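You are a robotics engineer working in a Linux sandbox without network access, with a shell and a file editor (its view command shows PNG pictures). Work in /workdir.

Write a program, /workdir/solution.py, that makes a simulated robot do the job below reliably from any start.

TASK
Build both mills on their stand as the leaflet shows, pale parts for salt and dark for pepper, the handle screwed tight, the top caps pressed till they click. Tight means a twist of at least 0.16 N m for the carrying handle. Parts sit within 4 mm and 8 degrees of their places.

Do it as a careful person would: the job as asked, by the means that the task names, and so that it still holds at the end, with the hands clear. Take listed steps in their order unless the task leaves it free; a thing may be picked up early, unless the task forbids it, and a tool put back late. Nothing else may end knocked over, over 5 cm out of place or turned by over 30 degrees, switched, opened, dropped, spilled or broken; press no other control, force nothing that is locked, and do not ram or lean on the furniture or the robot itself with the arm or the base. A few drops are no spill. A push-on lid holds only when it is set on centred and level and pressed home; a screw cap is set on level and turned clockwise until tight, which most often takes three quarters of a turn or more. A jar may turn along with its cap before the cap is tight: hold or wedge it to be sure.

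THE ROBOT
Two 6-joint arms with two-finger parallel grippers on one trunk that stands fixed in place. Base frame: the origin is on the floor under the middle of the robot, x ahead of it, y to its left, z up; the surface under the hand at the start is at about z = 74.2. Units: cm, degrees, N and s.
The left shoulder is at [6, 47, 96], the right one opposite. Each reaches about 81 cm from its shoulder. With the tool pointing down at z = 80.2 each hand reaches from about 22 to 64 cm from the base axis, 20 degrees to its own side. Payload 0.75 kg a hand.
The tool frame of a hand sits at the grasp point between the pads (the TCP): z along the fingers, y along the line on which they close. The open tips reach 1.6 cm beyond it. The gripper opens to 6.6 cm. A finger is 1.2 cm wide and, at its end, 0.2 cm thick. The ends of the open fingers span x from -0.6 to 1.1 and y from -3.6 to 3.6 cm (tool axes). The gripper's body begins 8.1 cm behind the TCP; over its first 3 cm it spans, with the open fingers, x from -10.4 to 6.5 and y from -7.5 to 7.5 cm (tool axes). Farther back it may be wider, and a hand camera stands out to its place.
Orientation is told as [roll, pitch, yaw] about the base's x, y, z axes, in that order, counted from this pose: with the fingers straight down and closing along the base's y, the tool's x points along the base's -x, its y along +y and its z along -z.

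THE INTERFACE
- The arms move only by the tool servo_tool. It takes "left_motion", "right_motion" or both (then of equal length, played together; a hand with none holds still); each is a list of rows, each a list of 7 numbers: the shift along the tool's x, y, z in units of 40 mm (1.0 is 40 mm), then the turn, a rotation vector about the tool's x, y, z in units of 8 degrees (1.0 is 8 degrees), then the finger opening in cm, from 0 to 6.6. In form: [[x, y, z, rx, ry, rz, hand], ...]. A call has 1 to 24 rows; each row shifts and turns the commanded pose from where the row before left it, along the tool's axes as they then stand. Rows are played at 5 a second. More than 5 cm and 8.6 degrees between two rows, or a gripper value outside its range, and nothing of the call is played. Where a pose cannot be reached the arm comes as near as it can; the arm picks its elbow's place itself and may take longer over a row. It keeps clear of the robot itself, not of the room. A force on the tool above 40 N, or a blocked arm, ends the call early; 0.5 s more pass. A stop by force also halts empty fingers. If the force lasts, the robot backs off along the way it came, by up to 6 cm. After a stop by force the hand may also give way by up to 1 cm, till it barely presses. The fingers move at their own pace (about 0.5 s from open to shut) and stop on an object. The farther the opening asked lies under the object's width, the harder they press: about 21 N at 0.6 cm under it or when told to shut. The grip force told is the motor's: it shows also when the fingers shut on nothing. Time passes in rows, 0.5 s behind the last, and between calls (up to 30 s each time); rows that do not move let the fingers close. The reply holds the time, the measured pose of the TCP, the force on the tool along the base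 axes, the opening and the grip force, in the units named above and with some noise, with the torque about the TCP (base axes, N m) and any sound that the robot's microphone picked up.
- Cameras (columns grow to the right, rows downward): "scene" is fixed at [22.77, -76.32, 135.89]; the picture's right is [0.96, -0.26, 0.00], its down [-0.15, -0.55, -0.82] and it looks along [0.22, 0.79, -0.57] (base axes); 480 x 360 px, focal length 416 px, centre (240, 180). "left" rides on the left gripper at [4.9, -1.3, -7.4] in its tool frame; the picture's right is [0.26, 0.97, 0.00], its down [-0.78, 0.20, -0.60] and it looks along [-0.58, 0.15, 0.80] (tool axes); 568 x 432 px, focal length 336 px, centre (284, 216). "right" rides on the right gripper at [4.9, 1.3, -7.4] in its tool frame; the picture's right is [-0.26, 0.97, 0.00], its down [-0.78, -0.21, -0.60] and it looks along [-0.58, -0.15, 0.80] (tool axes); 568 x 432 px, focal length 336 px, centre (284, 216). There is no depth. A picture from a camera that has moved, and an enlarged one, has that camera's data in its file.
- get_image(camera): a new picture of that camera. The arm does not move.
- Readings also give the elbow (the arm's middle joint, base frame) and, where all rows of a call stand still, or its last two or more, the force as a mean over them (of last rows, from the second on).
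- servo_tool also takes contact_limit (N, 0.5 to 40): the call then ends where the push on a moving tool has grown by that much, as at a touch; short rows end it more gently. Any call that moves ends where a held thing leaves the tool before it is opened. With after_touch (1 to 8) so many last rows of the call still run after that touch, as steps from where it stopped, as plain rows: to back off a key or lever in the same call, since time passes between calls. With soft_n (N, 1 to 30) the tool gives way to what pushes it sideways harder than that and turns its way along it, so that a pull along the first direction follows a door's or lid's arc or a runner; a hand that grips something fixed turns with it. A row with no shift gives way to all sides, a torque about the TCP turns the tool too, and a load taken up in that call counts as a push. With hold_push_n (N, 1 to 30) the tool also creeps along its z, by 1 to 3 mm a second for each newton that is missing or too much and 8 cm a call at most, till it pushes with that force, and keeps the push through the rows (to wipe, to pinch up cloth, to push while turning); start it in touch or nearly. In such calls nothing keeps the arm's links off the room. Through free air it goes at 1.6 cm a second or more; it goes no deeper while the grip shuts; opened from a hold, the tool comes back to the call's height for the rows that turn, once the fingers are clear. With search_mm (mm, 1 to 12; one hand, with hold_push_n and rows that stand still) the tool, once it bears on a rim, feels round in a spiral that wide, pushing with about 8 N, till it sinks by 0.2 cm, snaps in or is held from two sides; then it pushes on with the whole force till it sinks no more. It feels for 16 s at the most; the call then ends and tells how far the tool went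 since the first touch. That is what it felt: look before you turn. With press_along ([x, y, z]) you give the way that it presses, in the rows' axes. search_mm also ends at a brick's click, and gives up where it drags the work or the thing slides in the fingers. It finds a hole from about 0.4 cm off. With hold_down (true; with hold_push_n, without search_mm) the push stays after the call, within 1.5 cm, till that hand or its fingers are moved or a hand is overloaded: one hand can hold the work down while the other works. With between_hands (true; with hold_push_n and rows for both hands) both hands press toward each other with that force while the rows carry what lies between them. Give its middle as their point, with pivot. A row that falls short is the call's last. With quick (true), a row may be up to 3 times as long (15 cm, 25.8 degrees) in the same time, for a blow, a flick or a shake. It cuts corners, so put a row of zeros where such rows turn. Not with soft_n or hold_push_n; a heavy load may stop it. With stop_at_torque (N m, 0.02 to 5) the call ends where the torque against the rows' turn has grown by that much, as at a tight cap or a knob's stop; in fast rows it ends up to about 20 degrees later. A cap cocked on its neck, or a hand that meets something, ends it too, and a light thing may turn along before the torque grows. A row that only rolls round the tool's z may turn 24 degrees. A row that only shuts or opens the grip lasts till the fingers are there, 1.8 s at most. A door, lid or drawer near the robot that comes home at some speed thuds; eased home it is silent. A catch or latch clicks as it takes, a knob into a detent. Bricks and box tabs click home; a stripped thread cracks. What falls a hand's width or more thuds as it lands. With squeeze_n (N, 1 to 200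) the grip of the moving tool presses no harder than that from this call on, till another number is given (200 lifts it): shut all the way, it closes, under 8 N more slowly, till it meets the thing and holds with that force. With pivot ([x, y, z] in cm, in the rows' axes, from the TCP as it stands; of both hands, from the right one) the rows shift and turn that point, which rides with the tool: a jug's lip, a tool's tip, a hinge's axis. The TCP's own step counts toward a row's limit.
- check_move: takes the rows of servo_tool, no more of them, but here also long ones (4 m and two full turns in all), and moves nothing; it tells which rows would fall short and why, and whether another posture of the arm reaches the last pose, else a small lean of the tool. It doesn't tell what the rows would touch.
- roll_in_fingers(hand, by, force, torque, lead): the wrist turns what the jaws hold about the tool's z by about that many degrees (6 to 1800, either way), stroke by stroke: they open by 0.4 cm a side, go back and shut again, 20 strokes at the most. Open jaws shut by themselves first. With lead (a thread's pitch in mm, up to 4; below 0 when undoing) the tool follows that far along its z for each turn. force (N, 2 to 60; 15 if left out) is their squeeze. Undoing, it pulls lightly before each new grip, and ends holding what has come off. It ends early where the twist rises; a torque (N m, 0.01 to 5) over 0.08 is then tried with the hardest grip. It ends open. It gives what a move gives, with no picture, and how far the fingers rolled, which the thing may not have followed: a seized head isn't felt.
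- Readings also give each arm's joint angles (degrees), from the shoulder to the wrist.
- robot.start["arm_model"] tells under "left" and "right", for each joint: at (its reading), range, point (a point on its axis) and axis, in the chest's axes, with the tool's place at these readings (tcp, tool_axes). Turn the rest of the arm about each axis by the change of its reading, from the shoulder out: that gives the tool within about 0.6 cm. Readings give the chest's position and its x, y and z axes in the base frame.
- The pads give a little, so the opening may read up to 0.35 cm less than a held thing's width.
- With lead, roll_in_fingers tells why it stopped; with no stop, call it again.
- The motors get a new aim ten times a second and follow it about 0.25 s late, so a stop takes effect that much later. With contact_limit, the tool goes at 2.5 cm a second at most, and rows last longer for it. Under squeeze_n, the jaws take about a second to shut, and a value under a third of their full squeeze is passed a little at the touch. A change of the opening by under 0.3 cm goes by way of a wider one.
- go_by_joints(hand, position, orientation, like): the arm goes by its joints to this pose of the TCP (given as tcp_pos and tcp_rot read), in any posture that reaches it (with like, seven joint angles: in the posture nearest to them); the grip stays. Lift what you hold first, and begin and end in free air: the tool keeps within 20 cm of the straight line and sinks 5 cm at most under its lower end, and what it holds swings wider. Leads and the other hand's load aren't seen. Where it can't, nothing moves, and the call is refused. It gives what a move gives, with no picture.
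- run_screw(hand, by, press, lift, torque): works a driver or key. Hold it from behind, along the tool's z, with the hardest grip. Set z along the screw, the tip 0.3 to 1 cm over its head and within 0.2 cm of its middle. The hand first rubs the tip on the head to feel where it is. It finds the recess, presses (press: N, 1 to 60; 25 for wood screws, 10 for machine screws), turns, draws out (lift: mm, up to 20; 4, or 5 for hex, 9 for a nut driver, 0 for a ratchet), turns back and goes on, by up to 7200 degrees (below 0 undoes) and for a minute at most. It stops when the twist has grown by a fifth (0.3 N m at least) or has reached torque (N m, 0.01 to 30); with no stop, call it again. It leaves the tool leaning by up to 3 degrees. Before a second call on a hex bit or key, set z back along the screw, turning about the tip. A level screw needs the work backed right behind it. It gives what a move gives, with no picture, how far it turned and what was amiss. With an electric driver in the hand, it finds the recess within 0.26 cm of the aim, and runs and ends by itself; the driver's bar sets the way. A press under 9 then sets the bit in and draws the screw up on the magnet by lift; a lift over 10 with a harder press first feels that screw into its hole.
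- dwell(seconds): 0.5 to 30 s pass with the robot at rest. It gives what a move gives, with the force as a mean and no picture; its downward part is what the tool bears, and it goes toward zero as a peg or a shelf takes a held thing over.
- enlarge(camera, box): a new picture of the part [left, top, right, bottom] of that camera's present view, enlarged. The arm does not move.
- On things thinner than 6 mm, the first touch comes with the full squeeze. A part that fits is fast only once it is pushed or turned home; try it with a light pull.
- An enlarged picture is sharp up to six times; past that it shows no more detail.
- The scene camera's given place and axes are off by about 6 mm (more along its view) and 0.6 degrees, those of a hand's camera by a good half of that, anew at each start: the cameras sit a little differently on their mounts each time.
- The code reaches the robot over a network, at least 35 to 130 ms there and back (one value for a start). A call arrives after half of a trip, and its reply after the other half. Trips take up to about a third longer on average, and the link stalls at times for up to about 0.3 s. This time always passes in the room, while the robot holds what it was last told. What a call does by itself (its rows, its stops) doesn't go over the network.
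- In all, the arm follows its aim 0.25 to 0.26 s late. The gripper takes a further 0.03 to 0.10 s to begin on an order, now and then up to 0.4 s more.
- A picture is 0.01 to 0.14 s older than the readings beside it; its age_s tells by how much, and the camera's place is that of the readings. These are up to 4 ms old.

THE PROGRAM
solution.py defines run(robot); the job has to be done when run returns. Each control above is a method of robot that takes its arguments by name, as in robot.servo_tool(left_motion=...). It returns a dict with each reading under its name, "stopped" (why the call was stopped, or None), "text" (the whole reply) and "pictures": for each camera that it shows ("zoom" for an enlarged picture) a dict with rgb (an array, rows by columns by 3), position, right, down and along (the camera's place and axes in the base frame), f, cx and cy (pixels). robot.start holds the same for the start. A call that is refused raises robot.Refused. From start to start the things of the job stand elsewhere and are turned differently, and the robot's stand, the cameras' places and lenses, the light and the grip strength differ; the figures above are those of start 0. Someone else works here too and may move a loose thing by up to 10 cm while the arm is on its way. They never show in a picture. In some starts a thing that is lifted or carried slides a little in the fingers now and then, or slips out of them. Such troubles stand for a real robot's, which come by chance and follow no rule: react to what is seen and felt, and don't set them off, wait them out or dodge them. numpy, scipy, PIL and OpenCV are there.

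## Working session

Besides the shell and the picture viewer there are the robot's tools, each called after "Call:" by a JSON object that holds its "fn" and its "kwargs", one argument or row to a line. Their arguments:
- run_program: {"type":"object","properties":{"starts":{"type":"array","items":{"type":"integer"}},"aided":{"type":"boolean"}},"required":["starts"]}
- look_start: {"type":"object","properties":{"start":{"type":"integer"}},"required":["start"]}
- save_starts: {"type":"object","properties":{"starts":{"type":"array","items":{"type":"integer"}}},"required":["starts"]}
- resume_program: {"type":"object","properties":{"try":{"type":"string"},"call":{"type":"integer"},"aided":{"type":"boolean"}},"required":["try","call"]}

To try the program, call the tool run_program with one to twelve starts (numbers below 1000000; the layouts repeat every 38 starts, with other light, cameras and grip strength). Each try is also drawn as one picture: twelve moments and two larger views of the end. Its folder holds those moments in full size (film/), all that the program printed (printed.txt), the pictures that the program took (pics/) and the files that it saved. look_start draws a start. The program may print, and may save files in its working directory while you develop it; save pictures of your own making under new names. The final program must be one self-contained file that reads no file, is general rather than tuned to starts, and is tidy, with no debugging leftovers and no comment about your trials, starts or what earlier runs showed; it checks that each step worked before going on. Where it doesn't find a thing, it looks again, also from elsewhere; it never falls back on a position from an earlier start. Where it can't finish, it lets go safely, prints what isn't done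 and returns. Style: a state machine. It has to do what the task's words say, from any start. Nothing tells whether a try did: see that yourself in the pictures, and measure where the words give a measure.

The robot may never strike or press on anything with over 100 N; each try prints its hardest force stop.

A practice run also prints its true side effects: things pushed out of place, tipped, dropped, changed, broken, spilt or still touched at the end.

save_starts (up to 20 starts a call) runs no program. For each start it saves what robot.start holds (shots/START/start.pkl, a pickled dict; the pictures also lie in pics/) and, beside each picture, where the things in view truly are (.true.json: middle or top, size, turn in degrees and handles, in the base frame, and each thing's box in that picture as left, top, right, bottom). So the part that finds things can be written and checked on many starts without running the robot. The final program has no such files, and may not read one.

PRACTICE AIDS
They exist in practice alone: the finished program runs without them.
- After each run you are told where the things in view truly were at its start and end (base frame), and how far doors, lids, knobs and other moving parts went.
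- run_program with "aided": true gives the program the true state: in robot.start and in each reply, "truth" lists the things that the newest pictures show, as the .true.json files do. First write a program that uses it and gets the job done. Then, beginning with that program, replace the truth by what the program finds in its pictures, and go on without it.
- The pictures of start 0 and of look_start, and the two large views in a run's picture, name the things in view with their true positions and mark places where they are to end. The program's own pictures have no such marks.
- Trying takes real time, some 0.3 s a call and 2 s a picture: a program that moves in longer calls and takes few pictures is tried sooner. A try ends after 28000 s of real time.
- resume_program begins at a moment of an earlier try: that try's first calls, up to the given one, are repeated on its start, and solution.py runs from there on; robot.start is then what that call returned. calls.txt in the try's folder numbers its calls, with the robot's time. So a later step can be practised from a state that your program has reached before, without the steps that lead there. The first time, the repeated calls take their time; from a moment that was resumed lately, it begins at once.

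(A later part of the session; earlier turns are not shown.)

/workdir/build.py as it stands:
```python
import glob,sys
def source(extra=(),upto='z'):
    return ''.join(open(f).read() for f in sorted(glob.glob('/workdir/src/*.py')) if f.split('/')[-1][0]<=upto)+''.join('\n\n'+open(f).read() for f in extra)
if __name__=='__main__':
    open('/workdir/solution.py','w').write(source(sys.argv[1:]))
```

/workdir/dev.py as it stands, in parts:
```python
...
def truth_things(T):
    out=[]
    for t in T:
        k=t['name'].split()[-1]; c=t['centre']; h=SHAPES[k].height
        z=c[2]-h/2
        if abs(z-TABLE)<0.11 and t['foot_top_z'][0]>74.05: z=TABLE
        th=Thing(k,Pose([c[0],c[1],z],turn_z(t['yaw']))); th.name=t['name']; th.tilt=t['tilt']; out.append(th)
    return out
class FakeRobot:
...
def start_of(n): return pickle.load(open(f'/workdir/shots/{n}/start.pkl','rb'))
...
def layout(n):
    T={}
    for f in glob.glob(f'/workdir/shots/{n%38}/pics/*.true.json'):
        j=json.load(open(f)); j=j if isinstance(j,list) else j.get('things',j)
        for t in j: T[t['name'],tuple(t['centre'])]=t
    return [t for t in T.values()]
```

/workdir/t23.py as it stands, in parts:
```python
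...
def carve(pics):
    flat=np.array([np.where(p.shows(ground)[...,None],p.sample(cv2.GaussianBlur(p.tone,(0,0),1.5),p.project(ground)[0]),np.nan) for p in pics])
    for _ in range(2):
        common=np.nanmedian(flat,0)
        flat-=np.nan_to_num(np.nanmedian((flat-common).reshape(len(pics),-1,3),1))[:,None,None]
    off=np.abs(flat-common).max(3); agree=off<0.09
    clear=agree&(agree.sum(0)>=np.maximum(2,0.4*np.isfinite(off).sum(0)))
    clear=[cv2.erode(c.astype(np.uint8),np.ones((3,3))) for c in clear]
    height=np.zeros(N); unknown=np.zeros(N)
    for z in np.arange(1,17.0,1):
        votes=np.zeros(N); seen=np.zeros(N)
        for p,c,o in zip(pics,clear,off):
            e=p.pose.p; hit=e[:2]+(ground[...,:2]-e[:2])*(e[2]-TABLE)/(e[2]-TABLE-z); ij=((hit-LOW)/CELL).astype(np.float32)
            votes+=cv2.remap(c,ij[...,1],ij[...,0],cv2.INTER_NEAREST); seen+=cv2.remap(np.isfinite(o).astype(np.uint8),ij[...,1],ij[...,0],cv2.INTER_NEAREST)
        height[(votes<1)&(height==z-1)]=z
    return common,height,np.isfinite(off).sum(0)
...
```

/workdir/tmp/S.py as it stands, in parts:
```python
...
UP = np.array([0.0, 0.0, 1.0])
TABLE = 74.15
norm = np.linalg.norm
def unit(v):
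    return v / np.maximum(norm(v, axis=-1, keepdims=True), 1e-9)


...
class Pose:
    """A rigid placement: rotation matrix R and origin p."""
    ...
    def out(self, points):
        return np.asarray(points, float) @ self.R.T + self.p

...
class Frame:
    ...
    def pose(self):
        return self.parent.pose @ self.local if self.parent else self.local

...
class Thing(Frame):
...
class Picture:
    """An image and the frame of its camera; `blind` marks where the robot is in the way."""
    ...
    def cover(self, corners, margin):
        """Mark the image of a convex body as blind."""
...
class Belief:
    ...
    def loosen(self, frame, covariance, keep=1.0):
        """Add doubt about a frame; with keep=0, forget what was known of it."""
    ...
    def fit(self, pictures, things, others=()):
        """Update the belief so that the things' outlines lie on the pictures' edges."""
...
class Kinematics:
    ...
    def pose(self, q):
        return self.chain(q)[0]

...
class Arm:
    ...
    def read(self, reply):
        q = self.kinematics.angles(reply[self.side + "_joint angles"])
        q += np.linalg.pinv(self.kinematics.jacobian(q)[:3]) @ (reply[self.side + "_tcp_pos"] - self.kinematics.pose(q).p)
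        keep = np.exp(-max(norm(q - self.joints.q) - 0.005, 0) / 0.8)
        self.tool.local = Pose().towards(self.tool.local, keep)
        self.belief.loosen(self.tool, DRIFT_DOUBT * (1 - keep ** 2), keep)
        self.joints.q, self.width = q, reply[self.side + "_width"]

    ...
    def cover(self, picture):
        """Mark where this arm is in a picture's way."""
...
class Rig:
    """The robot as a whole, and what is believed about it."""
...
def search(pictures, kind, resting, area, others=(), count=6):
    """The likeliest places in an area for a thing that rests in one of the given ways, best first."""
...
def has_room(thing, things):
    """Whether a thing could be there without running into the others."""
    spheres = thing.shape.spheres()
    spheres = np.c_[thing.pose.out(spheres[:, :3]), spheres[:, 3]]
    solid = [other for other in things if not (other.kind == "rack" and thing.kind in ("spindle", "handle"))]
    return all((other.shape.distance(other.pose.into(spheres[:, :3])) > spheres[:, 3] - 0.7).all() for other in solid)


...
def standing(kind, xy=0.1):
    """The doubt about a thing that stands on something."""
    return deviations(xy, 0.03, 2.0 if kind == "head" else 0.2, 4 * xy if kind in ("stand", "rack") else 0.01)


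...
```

View /workdir/tmp/m.png

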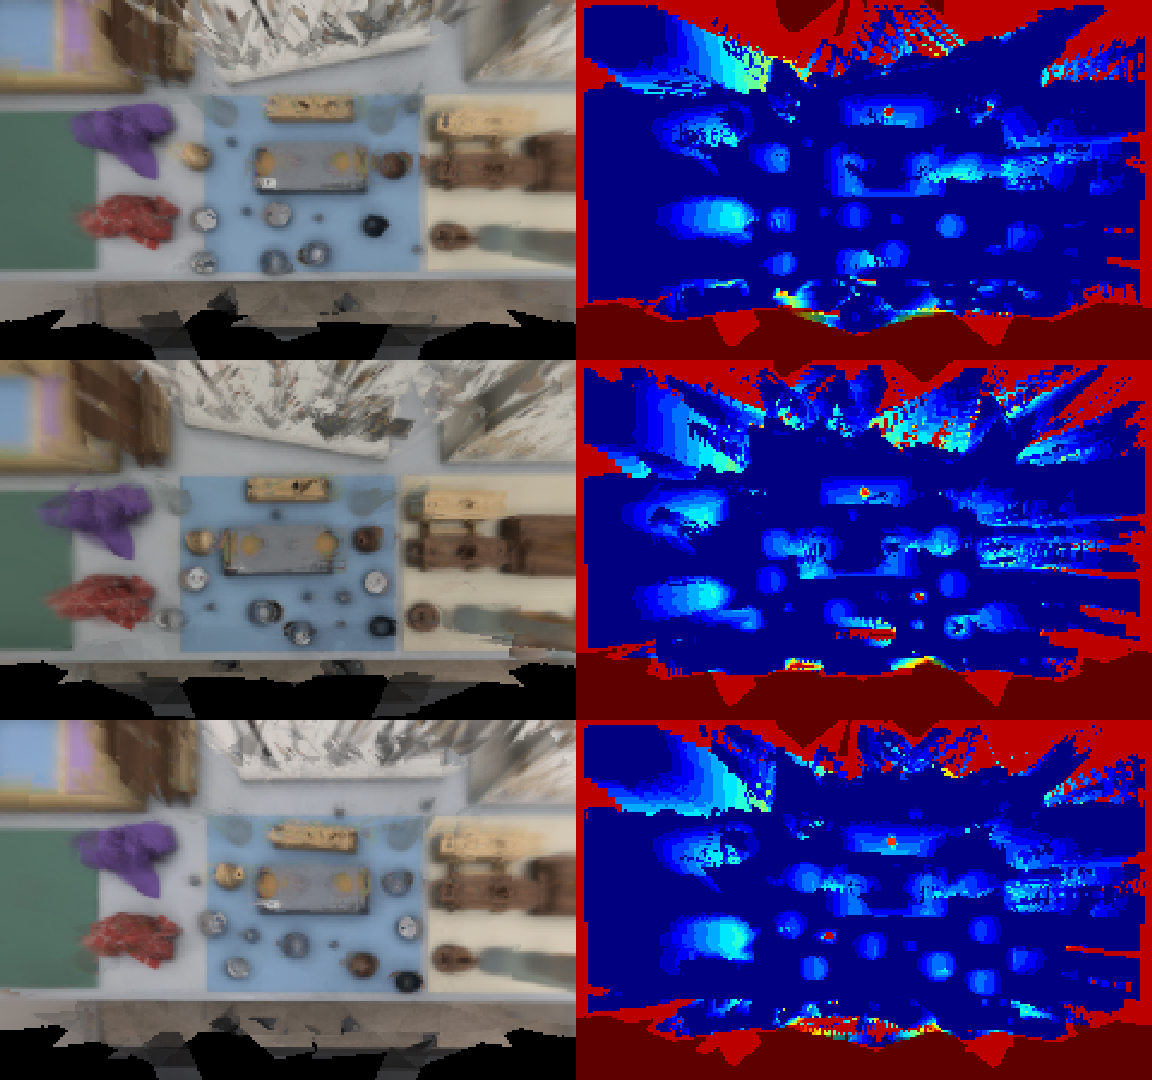

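```bash
cd /workdir && python3 - <<'E'
s=open('t23.py').read()
s=s.replace("""    clear=agree&(agree.sum(0)>=np.maximum(2,0.4*np.isfinite(off).sum(0)))
""","""    ways=np.array([unit((ground-p.pose.p)[...,:2]) for p in pics])
    spread=agree.sum(0)-norm((ways*agree[...,None]).sum(0),axis=-1)
    clear=agree&(spread>0.12*agree.sum(0))&(agree.sum(0)>=np.maximum(2,0.4*np.isfinite(off).sum(0)))
""")
s=s.replace("np.ones((3,3))) for c","np.ones((5,5))) for c")
open('t23.py','w').write(s)
E
python3 t23.py 0 6 9
```

```text
0.5176694393157959
0.5740289688110352
0.5974955558776855
```

View /workdir/tmp/m.png

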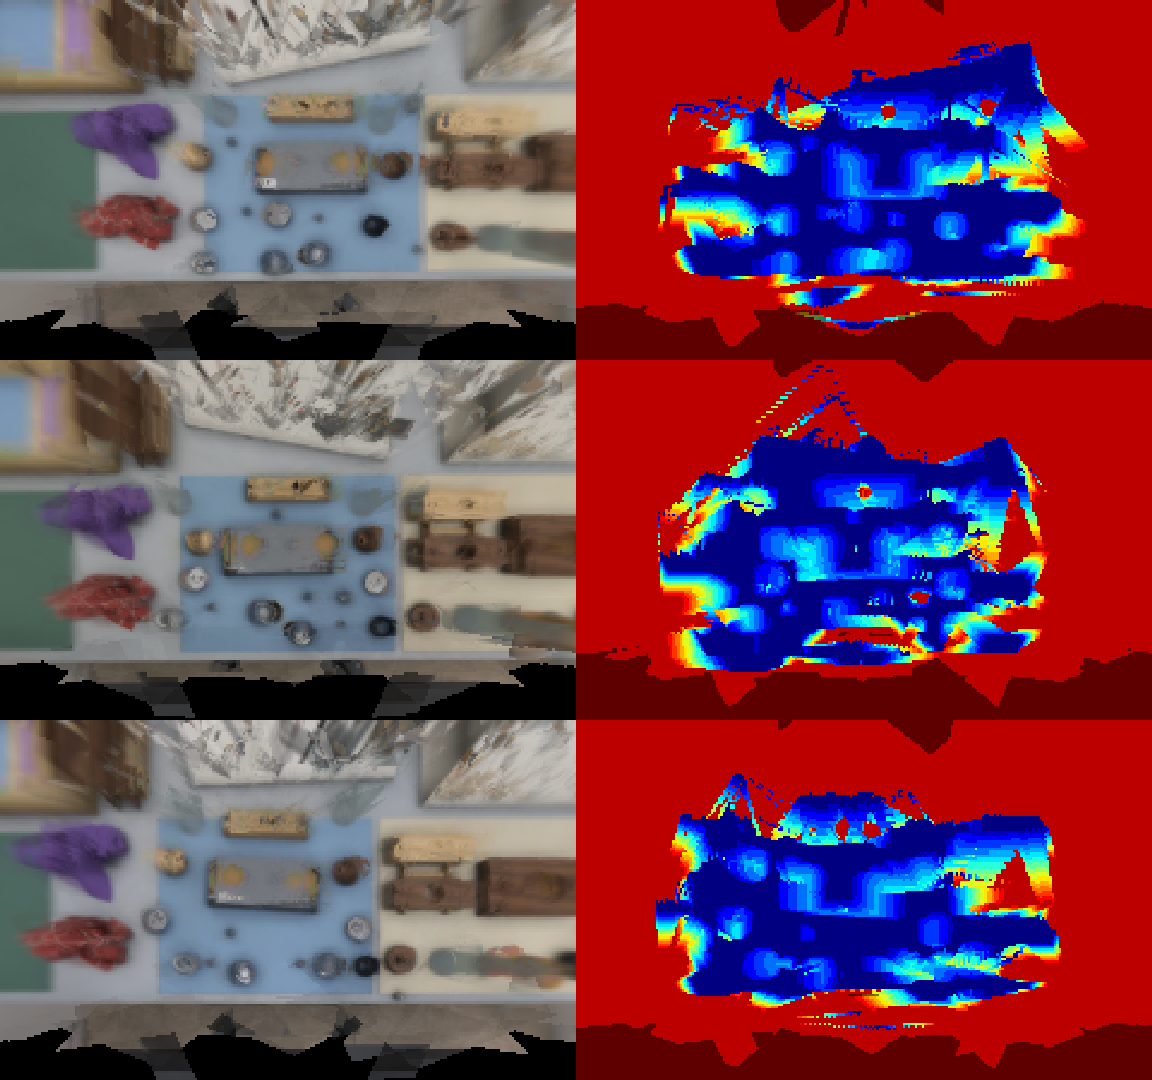

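```bash
cd /workdir && python3 - <<'E'
import re,collections,numpy as np
D=collections.defaultdict(list)
for d in ('014_start0','014_start1','013_start0','012_start0','012_start1'):
    st=None
    for l in open(f'runs/{d}/out.txt'):
        m=re.match(r'\d+ (\w+) ',l)
        if m: st=m.group(1)
        if l.startswith('   see'):
            t=l.split()[2]; k,v=t.split(':')
            for i,x in enumerate(v.split('/')):
                s,n=re.match(r'([\d.]+)\((\d+)\)',x).groups()
                D[k,st,i].append((float(s),int(n)))
for k in sorted(D):
    v=sorted(D[k]); print(k,len(v),'n~%d'%np.median([x[1] for x in v]),' '.join('%.2f'%x[0] for x in v[:5]),'med %.2f'%np.median([x[0] for x in v]))
E
cat t11.py | head -40; python3 -c "
from dev import *
print([sum('cap' in t['name'] for t in layout(n)) for n in range(38)]); print([len(layout(n)) for n in range(38)])"
```

```text
from dev import *
import time
GR={'foot':(0.75,0.1,2.6),'spindle':(10,0.4,.3),'spring':(0.4,0.1,.7),'ring':(1.5,0.1,2.2),'barrel':(4.2,0.3,2.6),'collar':(0.65,0.1,2.6),'head':(0.6,0.2,2.7),'handle':(13.9,0.3,1.5)}
BASE={'foot':1.5,'spindle':1.9,'spring':4.3,'ring':1.9,'barrel':3.3,'collar':9.7,'head':11.3}
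for n in range(38):
    st=start_of(n); rig=Rig(FakeRobot(st)); tt={}
    for c in ('scene','left','right'):
        for t in json.load(open(f'shots/{n}/pics/000_{c}.true.json'))['things']: tt[t['name'],tuple(t['centre'])]=t
    T=truth_things(tt.values()); stand=[t for t in T if t.kind=='stand'][0]; out=[]; t0=time.time()
    for kind in ['handle']+list(BASE):
        parts=sorted([t for t in T if t.kind==kind],key=lambda t:-t.pose.p[1]); h,d,r=GR[kind]; w=min(6.6,2*r+2)
        for i,part in enumerate(parts):
            if 'salt' in part.name: i=0
            if 'pepper' in part.name: i=1
            seat=Pose(stand.pose.out([0,SEAT_Y,2.2] if kind=='handle' else [(-1,1)[i]*SEAT_X,SEAT_Y,BASE[kind]]))
            up=3 if kind in('handle','foot','spindle') else 15.5-BASE[kind]+1
            res=[]
            for arm in rig.arms:
                best=(np.inf,0); pk=np.inf
                for lean in range(15 if kind not in('ring','spring') else 35,70,5):
                    g=hold(lean,h,d)
                    c1,f1=best_turn(arm,Pose(part.pose.p),lambda f:[f@g,backed(f@g,3),backed(f@g,6),lifted(f@g,3)],T,[part],w); pk=min(pk,c1)
                    if c1>best[0] or c1==np.inf: continue
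                    O=[t for t in T if t is not part]
                    c2,f2=best_turn(arm,seat,lambda f:[f@g,lifted(f@g,up/2),lifted(f@g,up),backed(f@g,4)],O,[t for t in O if norm((t.pose.p-seat.p)[:2])<1 or t is stand],w)
                    if c1+c2<best[0]: best=(c1+c2,lean)
                res.append((best[0],best[1],arm.side[0],pk))
            b=min(res); out.append('%s%d:%s%d/%.0f'%(kind[:3],i,b[2],b[1],b[0]) if b[0]<np.inf else '**%s%d(%.0f,%.0f|%.0f,%.0f)'%(kind[:3],i,*part.pose.p[:2],res[0][3],res[1][3]))
            part.local=seat
    print(n,*[o for o in out if '**' in o or int(o.split('/')[1])>3 or n<2],flush=True)
print(time.time()-t0)
[0, 0, 1, 0, 0, 0, 0, 0, 1, 0, 0, 0, 0, 0, 0, 0, 0, 0, 0, 0, 0, 0, 0, 0, 0, 0, 0, 0, 0, 0, 0, 0, 0, 0, 0, 0, 0, 0]
[16, 16, 16, 16, 16, 16, 16, 16, 16, 16, 16, 16, 16, 16, 16, 16, 16, 16, 16, 16, 16, 16, 16, 16, 16, 16, 16, 16, 16, 16, 16, 16, 16, 16, 16, 16, 16, 16]Traceback (most recent call last):
  File "<stdin>", line 5, in <module>
FileNotFoundError: [Errno 2] No such file or directory: 'runs/013_start0/out.txt'
```

```bash
cd /workdir && python3 - <<'E'
import re,collections,numpy as np
D=collections.defaultdict(list)
for d in ('014_start0','014_start1'):
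    st=None
    for l in open(f'runs/{d}/out.txt'):
        m=re.match(r'\d+ (\w+) ',l)
        if m: st=m.group(1)
        if l.startswith('   see'):
            t=l.split()[2]; k,v=t.split(':')
            for i,x in enumerate(v.split('/')):
                s,n=re.match(r'([\d.]+)\((\d+)\)',x).groups()
                D[k,st,i].append((float(s),int(n)))
last=None
for k in sorted(D):
    v=sorted(D[k])
    if k[0]!=last: print('\n'+k[0],end=': '); last=k[0]
    print('%s%d n%d'%(k[1][:4],k[2],np.median([x[1] for x in v])),','.join('%d'%(100*x[0]) for x in v[:4]),'m%d |'%(100*np.median([x[0] for x in v])),end=' ')
E
```

```text
barrel: alig0 n217 47,48,48,50 m49 | alig1 n182 48,52,52,55 m53 | appr0 n284 43,44,49,51 m51 | insp0 n227 30,32,59,63 m45 | insp1 n242 27,30,50,56 m40 | 
collar: alig0 n115 71,73,73,76 m76 | alig1 n106 48,54,54,57 m57 | appr0 n123 77,78,80,80 m81 | insp0 n114 28,30,81,81 m55 | insp1 n145 22,26,55,61 m40 | 
foot: alig0 n374 16,59,59,62 m59 | alig1 n165 19,67,69,70 m69 | appr0 n351 11,59,62,63 m64 | insp0 n353 21,62,62,65 m62 | insp1 n291 24,60,60,61 m60 | 
head: alig0 n113 72,73,76,82 m74 | alig1 n81 70,76,78,82 m77 | appr0 n114 67,73,74,76 m76 | insp0 n116 28,54,65,72 m59 | insp1 n99 16,61,78,85 m69 | 
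ring: alig0 n152 28,28,30,30 m34 | alig1 n111 27,28,30,33 m41 | appr0 n175 60,67,69,70 m70 | insp0 n125 28,69,70,86 m69 | insp1 n132 33,68,72,86 m70 | 
spindle: alig0 n31 76,79,83,84 m83 | alig1 n150 64,64,64,65 m64 | appr0 n70 70,73,78,78 m79 | insp0 n68 72,75,79,81 m77 | insp1 n129 57,69,73,74 m71 | 
spring: alig0 n28 10,30,59,60 m59 | alig1 n35 21,31,69,74 m71 | appr0 n60 1,68,69,71 m72 | insp0 n61 22,64,65,74 m64 | insp1 n55 6,60,61,75 m60 | 
```

```bash
cd /workdir && grep -hE "see .* ring:.*/|RESULT ring" runs/014_start[01]/out.txt | grep -E "see [0-9]+ ring|RESULT" | cut -c1-200
```

```text
   see 194 ring:0.73(152)/0.72(100) foot:0.54(174)/0.60(244) spindle:0.25(53)/0.38(20) spring:0.28(72)/0.53(9) moved [-0.    0.03  0.19] tilt 0.4 true [50.0, 2.0, 79.9] tilt 0 err [0.01 0.05 0.04]
   see 202 ring:0.29(161)/0.41(114) foot:0.57(137)/0.53(182) spindle:0.24(49)/0.26(5) spring:0.16(73)/0.16(7) moved [-0.04  0.09 -0.21] tilt 0.1 true [50.1, 2.2, 79.3] tilt 20 err [ 0.02 -0.07 -0.28]
   see 210 ring:0.29(152)/0.30(111) foot:0.53(160)/0.59(232) spindle:0.26(52)/0.55(11) spring:0.24(71)/0.29(11) moved [0.01 0.01 0.02] tilt 0.3 true [50.0, 2.2, 79.8] tilt 20 err [ 0.04 -0.02 -0.21]
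   see 215 ring:0.30(150)/0.28(104) foot:0.56(133)/0.61(255) spindle:0.25(56)/0.50(23) spring:0.35(68)/0.44(2) moved [-0.03  0.1   0.09] tilt 2.6 true [49.9, 2.2, 80.1] tilt 20 err [ 0.03  0.03 -0.09]
   see 223 ring:0.30(150)/0.27(100) foot:0.59(106)/0.61(265) spindle:0.32(63)/0.51(31) spring:0.28(43)/0.00(0) moved [-0.04  0.08  0.1 ] tilt 0.9 true [50.2, 2.2, 80.4] tilt 19 err [ 0.    0.04 -0.03]
   see 229 ring:0.34(150)/0.33(106) foot:0.50(174)/0.63(224) spindle:0.14(49)/0.46(10) spring:0.07(65)/0.07(10) moved [-0.01  0.01 -0.01] tilt 0.3 true [50.1, 2.0, 79.6] tilt 18 err [ 0.    0.09 -0.04
   see 237 ring:0.29(164)/0.33(141) foot:0.56(105)/0.57(118) spindle:0.12(82)/0.22(28) spring:0.29(42)/0.12(61) moved [-0.14  0.14 -0.22] tilt 2.2 true [50.3, 1.5, 78.9] tilt 20 err [-0.12  0.31 -0.19
   RESULT ring [ 0.24 -0.26  0.9 ] stand [49.2  -5.46 74.35] true [50.3, 1.5, 78.9] tilt 20 err [-0.12  0.31 -0.19]
   see 256 ring:0.75(167)/0.76(120) foot:0.58(189)/0.60(250) spindle:0.80(55)/0.75(18) spring:0.00(0)/0.00(0) moved [ 0.02 -0.03  0.08] tilt 0.1 true [50.0, -13.1, 79.8] tilt 0 err [0.02 0.05 0.08]
   see 265 ring:0.69(123)/0.68(133) foot:0.64(124)/0.52(129) spindle:0.76(90)/0.64(62) spring:0.69(57)/0.59(59) moved [-0.   -0.03 -0.19] tilt 0.2 true [50.0, -13.1, 77.6] tilt 0 err [0.05 0.08 0.07]
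   RESULT ring [-0.   -0.06 -0.08] stand [49.21 -5.45 74.36] true [50.0, -13.1, 77.6] tilt 0 err [0.05 0.08 0.07]
   see 211 ring:0.62(164)/0.71(124) foot:0.21(209)/0.24(245) spindle:0.85(56)/0.78(17) spring:0.00(0)/0.00(0) moved [ 0.18 -0.02 -0.02] tilt 1.3 true [46.3, 0.2, 79.9] tilt 1 err [ 0.02 -0.01  0.07]
   see 223 ring:0.86(123)/0.86(129) foot:0.17(125)/0.20(138) spindle:0.88(68)/0.71(66) spring:0.74(59)/0.65(66) moved [-0.08  0.11 -0.25] tilt 0.4 true [46.3, 0.2, 77.3] tilt 0 err [ 0.01 -0.01 -0.  ]
   RESULT ring [ 0.08  0.02 -0.49] stand [45.74 -7.37 74.37] true [46.3, 0.2, 77.3] tilt 0 err [ 0.01 -0.01 -0.  ]
   see 242 ring:0.74(159)/0.68(121) foot:0.59(167)/0.67(193) spindle:0.75(57)/0.65(23) spring:0.83(6)/0.00(0) moved [ 0.   -0.01  0.1 ] tilt 0.6 true [46.8, -14.8, 79.8] tilt 0 err [-0.02 -0.04  0.02]
   see 250 ring:0.70(127)/0.72(131) foot:0.53(130)/0.48(119) spindle:0.75(80)/0.63(36) spring:0.71(59)/0.67(51) moved [ 0.06 -0.22  0.13] tilt 0.5 true [47.0, -14.8, 77.6] tilt 0 err [0.07 0.04 0.07]
   RESULT ring [ 0.16  0.05 -0.11] stand [45.73 -7.33 74.38] true [47.0, -14.8, 77.6] tilt 0 err [0.07 0.04 0.07]
```

```bash
cd /workdir && cat > t24.py <<'E'
from dev import *
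out={}
for n in range(int(sys.argv[1]),38,2):
    st=start_of(n); rig=Rig(FakeRobot(st)); T=truth_things(layout(n)); B=rig.belief
    for t in T: B.loosen(t,standing(t.kind,.05))
    sp={t.name:t for t in T if t.kind=='spindle'}; p=sp['pepper spindle']; T.append(Thing('rack',Pose([*p.pose.p[:2],TABLE],p.pose.R)))
    pics=[]
    for cam,name in rig.cameras.items():
        p=Picture(st['pictures'][name],cam)
        for a in rig.arms: a.cover(p)
        B.fit([p],T); pics.append(p)
    caps=[t for t in T if t.kind=='cap']
    F=[f for f in search(pics,'cap',[Pose(UP*TABLE)],np.array([[24,-34],[72,34]]),T,12) if has_room(f.thing,T)]
    xy=np.array([t.pose.p[:2] for t in T])
    F=[f for f in F if xy[:,1].min()-5<f.thing.pose.p[1]<xy[:,1].max()+8]
    print(n,[(round(float(s),2),*np.round(t.pose.p[:2]).tolist()) for s,t in F[:3]],len(caps))
    T+=[f.thing for f in F[:2-len(caps)]]
    out[n]=[(t.kind,t.pose.p,t.pose.R,getattr(t,'name','')) for t in T]
pickle.dump(out,open('tmp/lay%s.pkl'%sys.argv[1],'wb'))
E
(python3 t24.py 0 > tmp/a.txt & python3 t24.py 1 > tmp/b.txt; wait); cat tmp/a.txt tmp/b.txt | sort -n | tr -d ' ' | sed 's/\.0,/,/g; s/\.0)/)/g' | paste - -
```

```text
0[(0.19,41,8),(0.12,55,11),(0.08,68,20)]0	1[(0.23,36,-17),(0.21,48,-24),(0.11,36,-33)]0
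2[(0.18,34,-8),(0.08,51,30),(0.06,31,30)]1	3[(0.18,51,19),(0.15,67,-28)]0
4[(0.15,40,13),(0.14,30,3)]0	5[(0.21,32,23),(0.1,29,9),(0.08,36,25)]0
6[(0.18,35,-4),(0.06,51,29),(0.06,38,31)]0	7[(0.17,54,11),(0.11,53,12),(0.07,58,-17)]0
8[(0.13,31,-23),(0.07,36,20),(0.06,72,3)]1	9[(0.19,41,12),(0.09,36,34)]0
10[(0.1,37,24),(0.08,33,-14),(0.08,63,20)]0	11[(0.17,53,13)]0
12[(0.17,57,-13),(0.14,52,18),(0.04,70,-2)]0	13[(0.2,40,-6),(0.09,33,-4)]0
14[(0.22,53,-19),(0.21,40,-10),(0.11,36,-34)]0	15[(0.19,38,18),(0.19,34,22),(0.09,70,19)]0
16[(0.23,37,-12),(0.12,57,17),(0.09,34,18)]0	17[(0.21,38,11),(0.18,42,13),(0.06,42,29)]0
18[(0.17,30,-20),(0.1,30,-6),(0.06,72,-26)]0	19[(0.22,36,10),(0.14,56,-13),(0.07,41,22)]0
20[(0.21,33,11)]0	21[(0.17,49,24),(0.12,35,-6),(0.09,69,20)]0
22[(0.23,33,5),(0.11,68,35)]0	23[(0.2,40,13),(0.2,40,-3),(0.06,68,-8)]0
24[(0.17,35,-18),(0.16,55,14),(0.08,29,-18)]0	25[(0.25,41,0),(0.1,29,-15)]0
26[(0.19,51,-21),(0.17,62,8),(0.08,70,-2)]0	27[(0.21,40,1),(0.21,35,-15),(0.08,69,3)]0
28[(0.19,41,7),(0.15,49,9)]0	29[(0.09,43,26),(0.08,36,24),(0.07,29,-7)]0
30[(0.19,32,-14),(0.15,45,11),(0.1,36,-33)]0	31[(0.2,37,-7),(0.17,55,-31),(0.09,29,-6)]0
32[(0.18,41,-10),(0.17,43,21),(0.11,36,-33)]0	33[(0.18,37,4),(0.07,70,-5)]0
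34[(0.12,29,-9),(0.09,33,-15),(0.07,56,25)]0	35[(0.18,40,20),(0.09,33,-13)]0
36[(0.17,49,17),(0.05,35,24)]0	37[(0.17,40,20),(0.11,57,6),(0.08,36,35)]0
```

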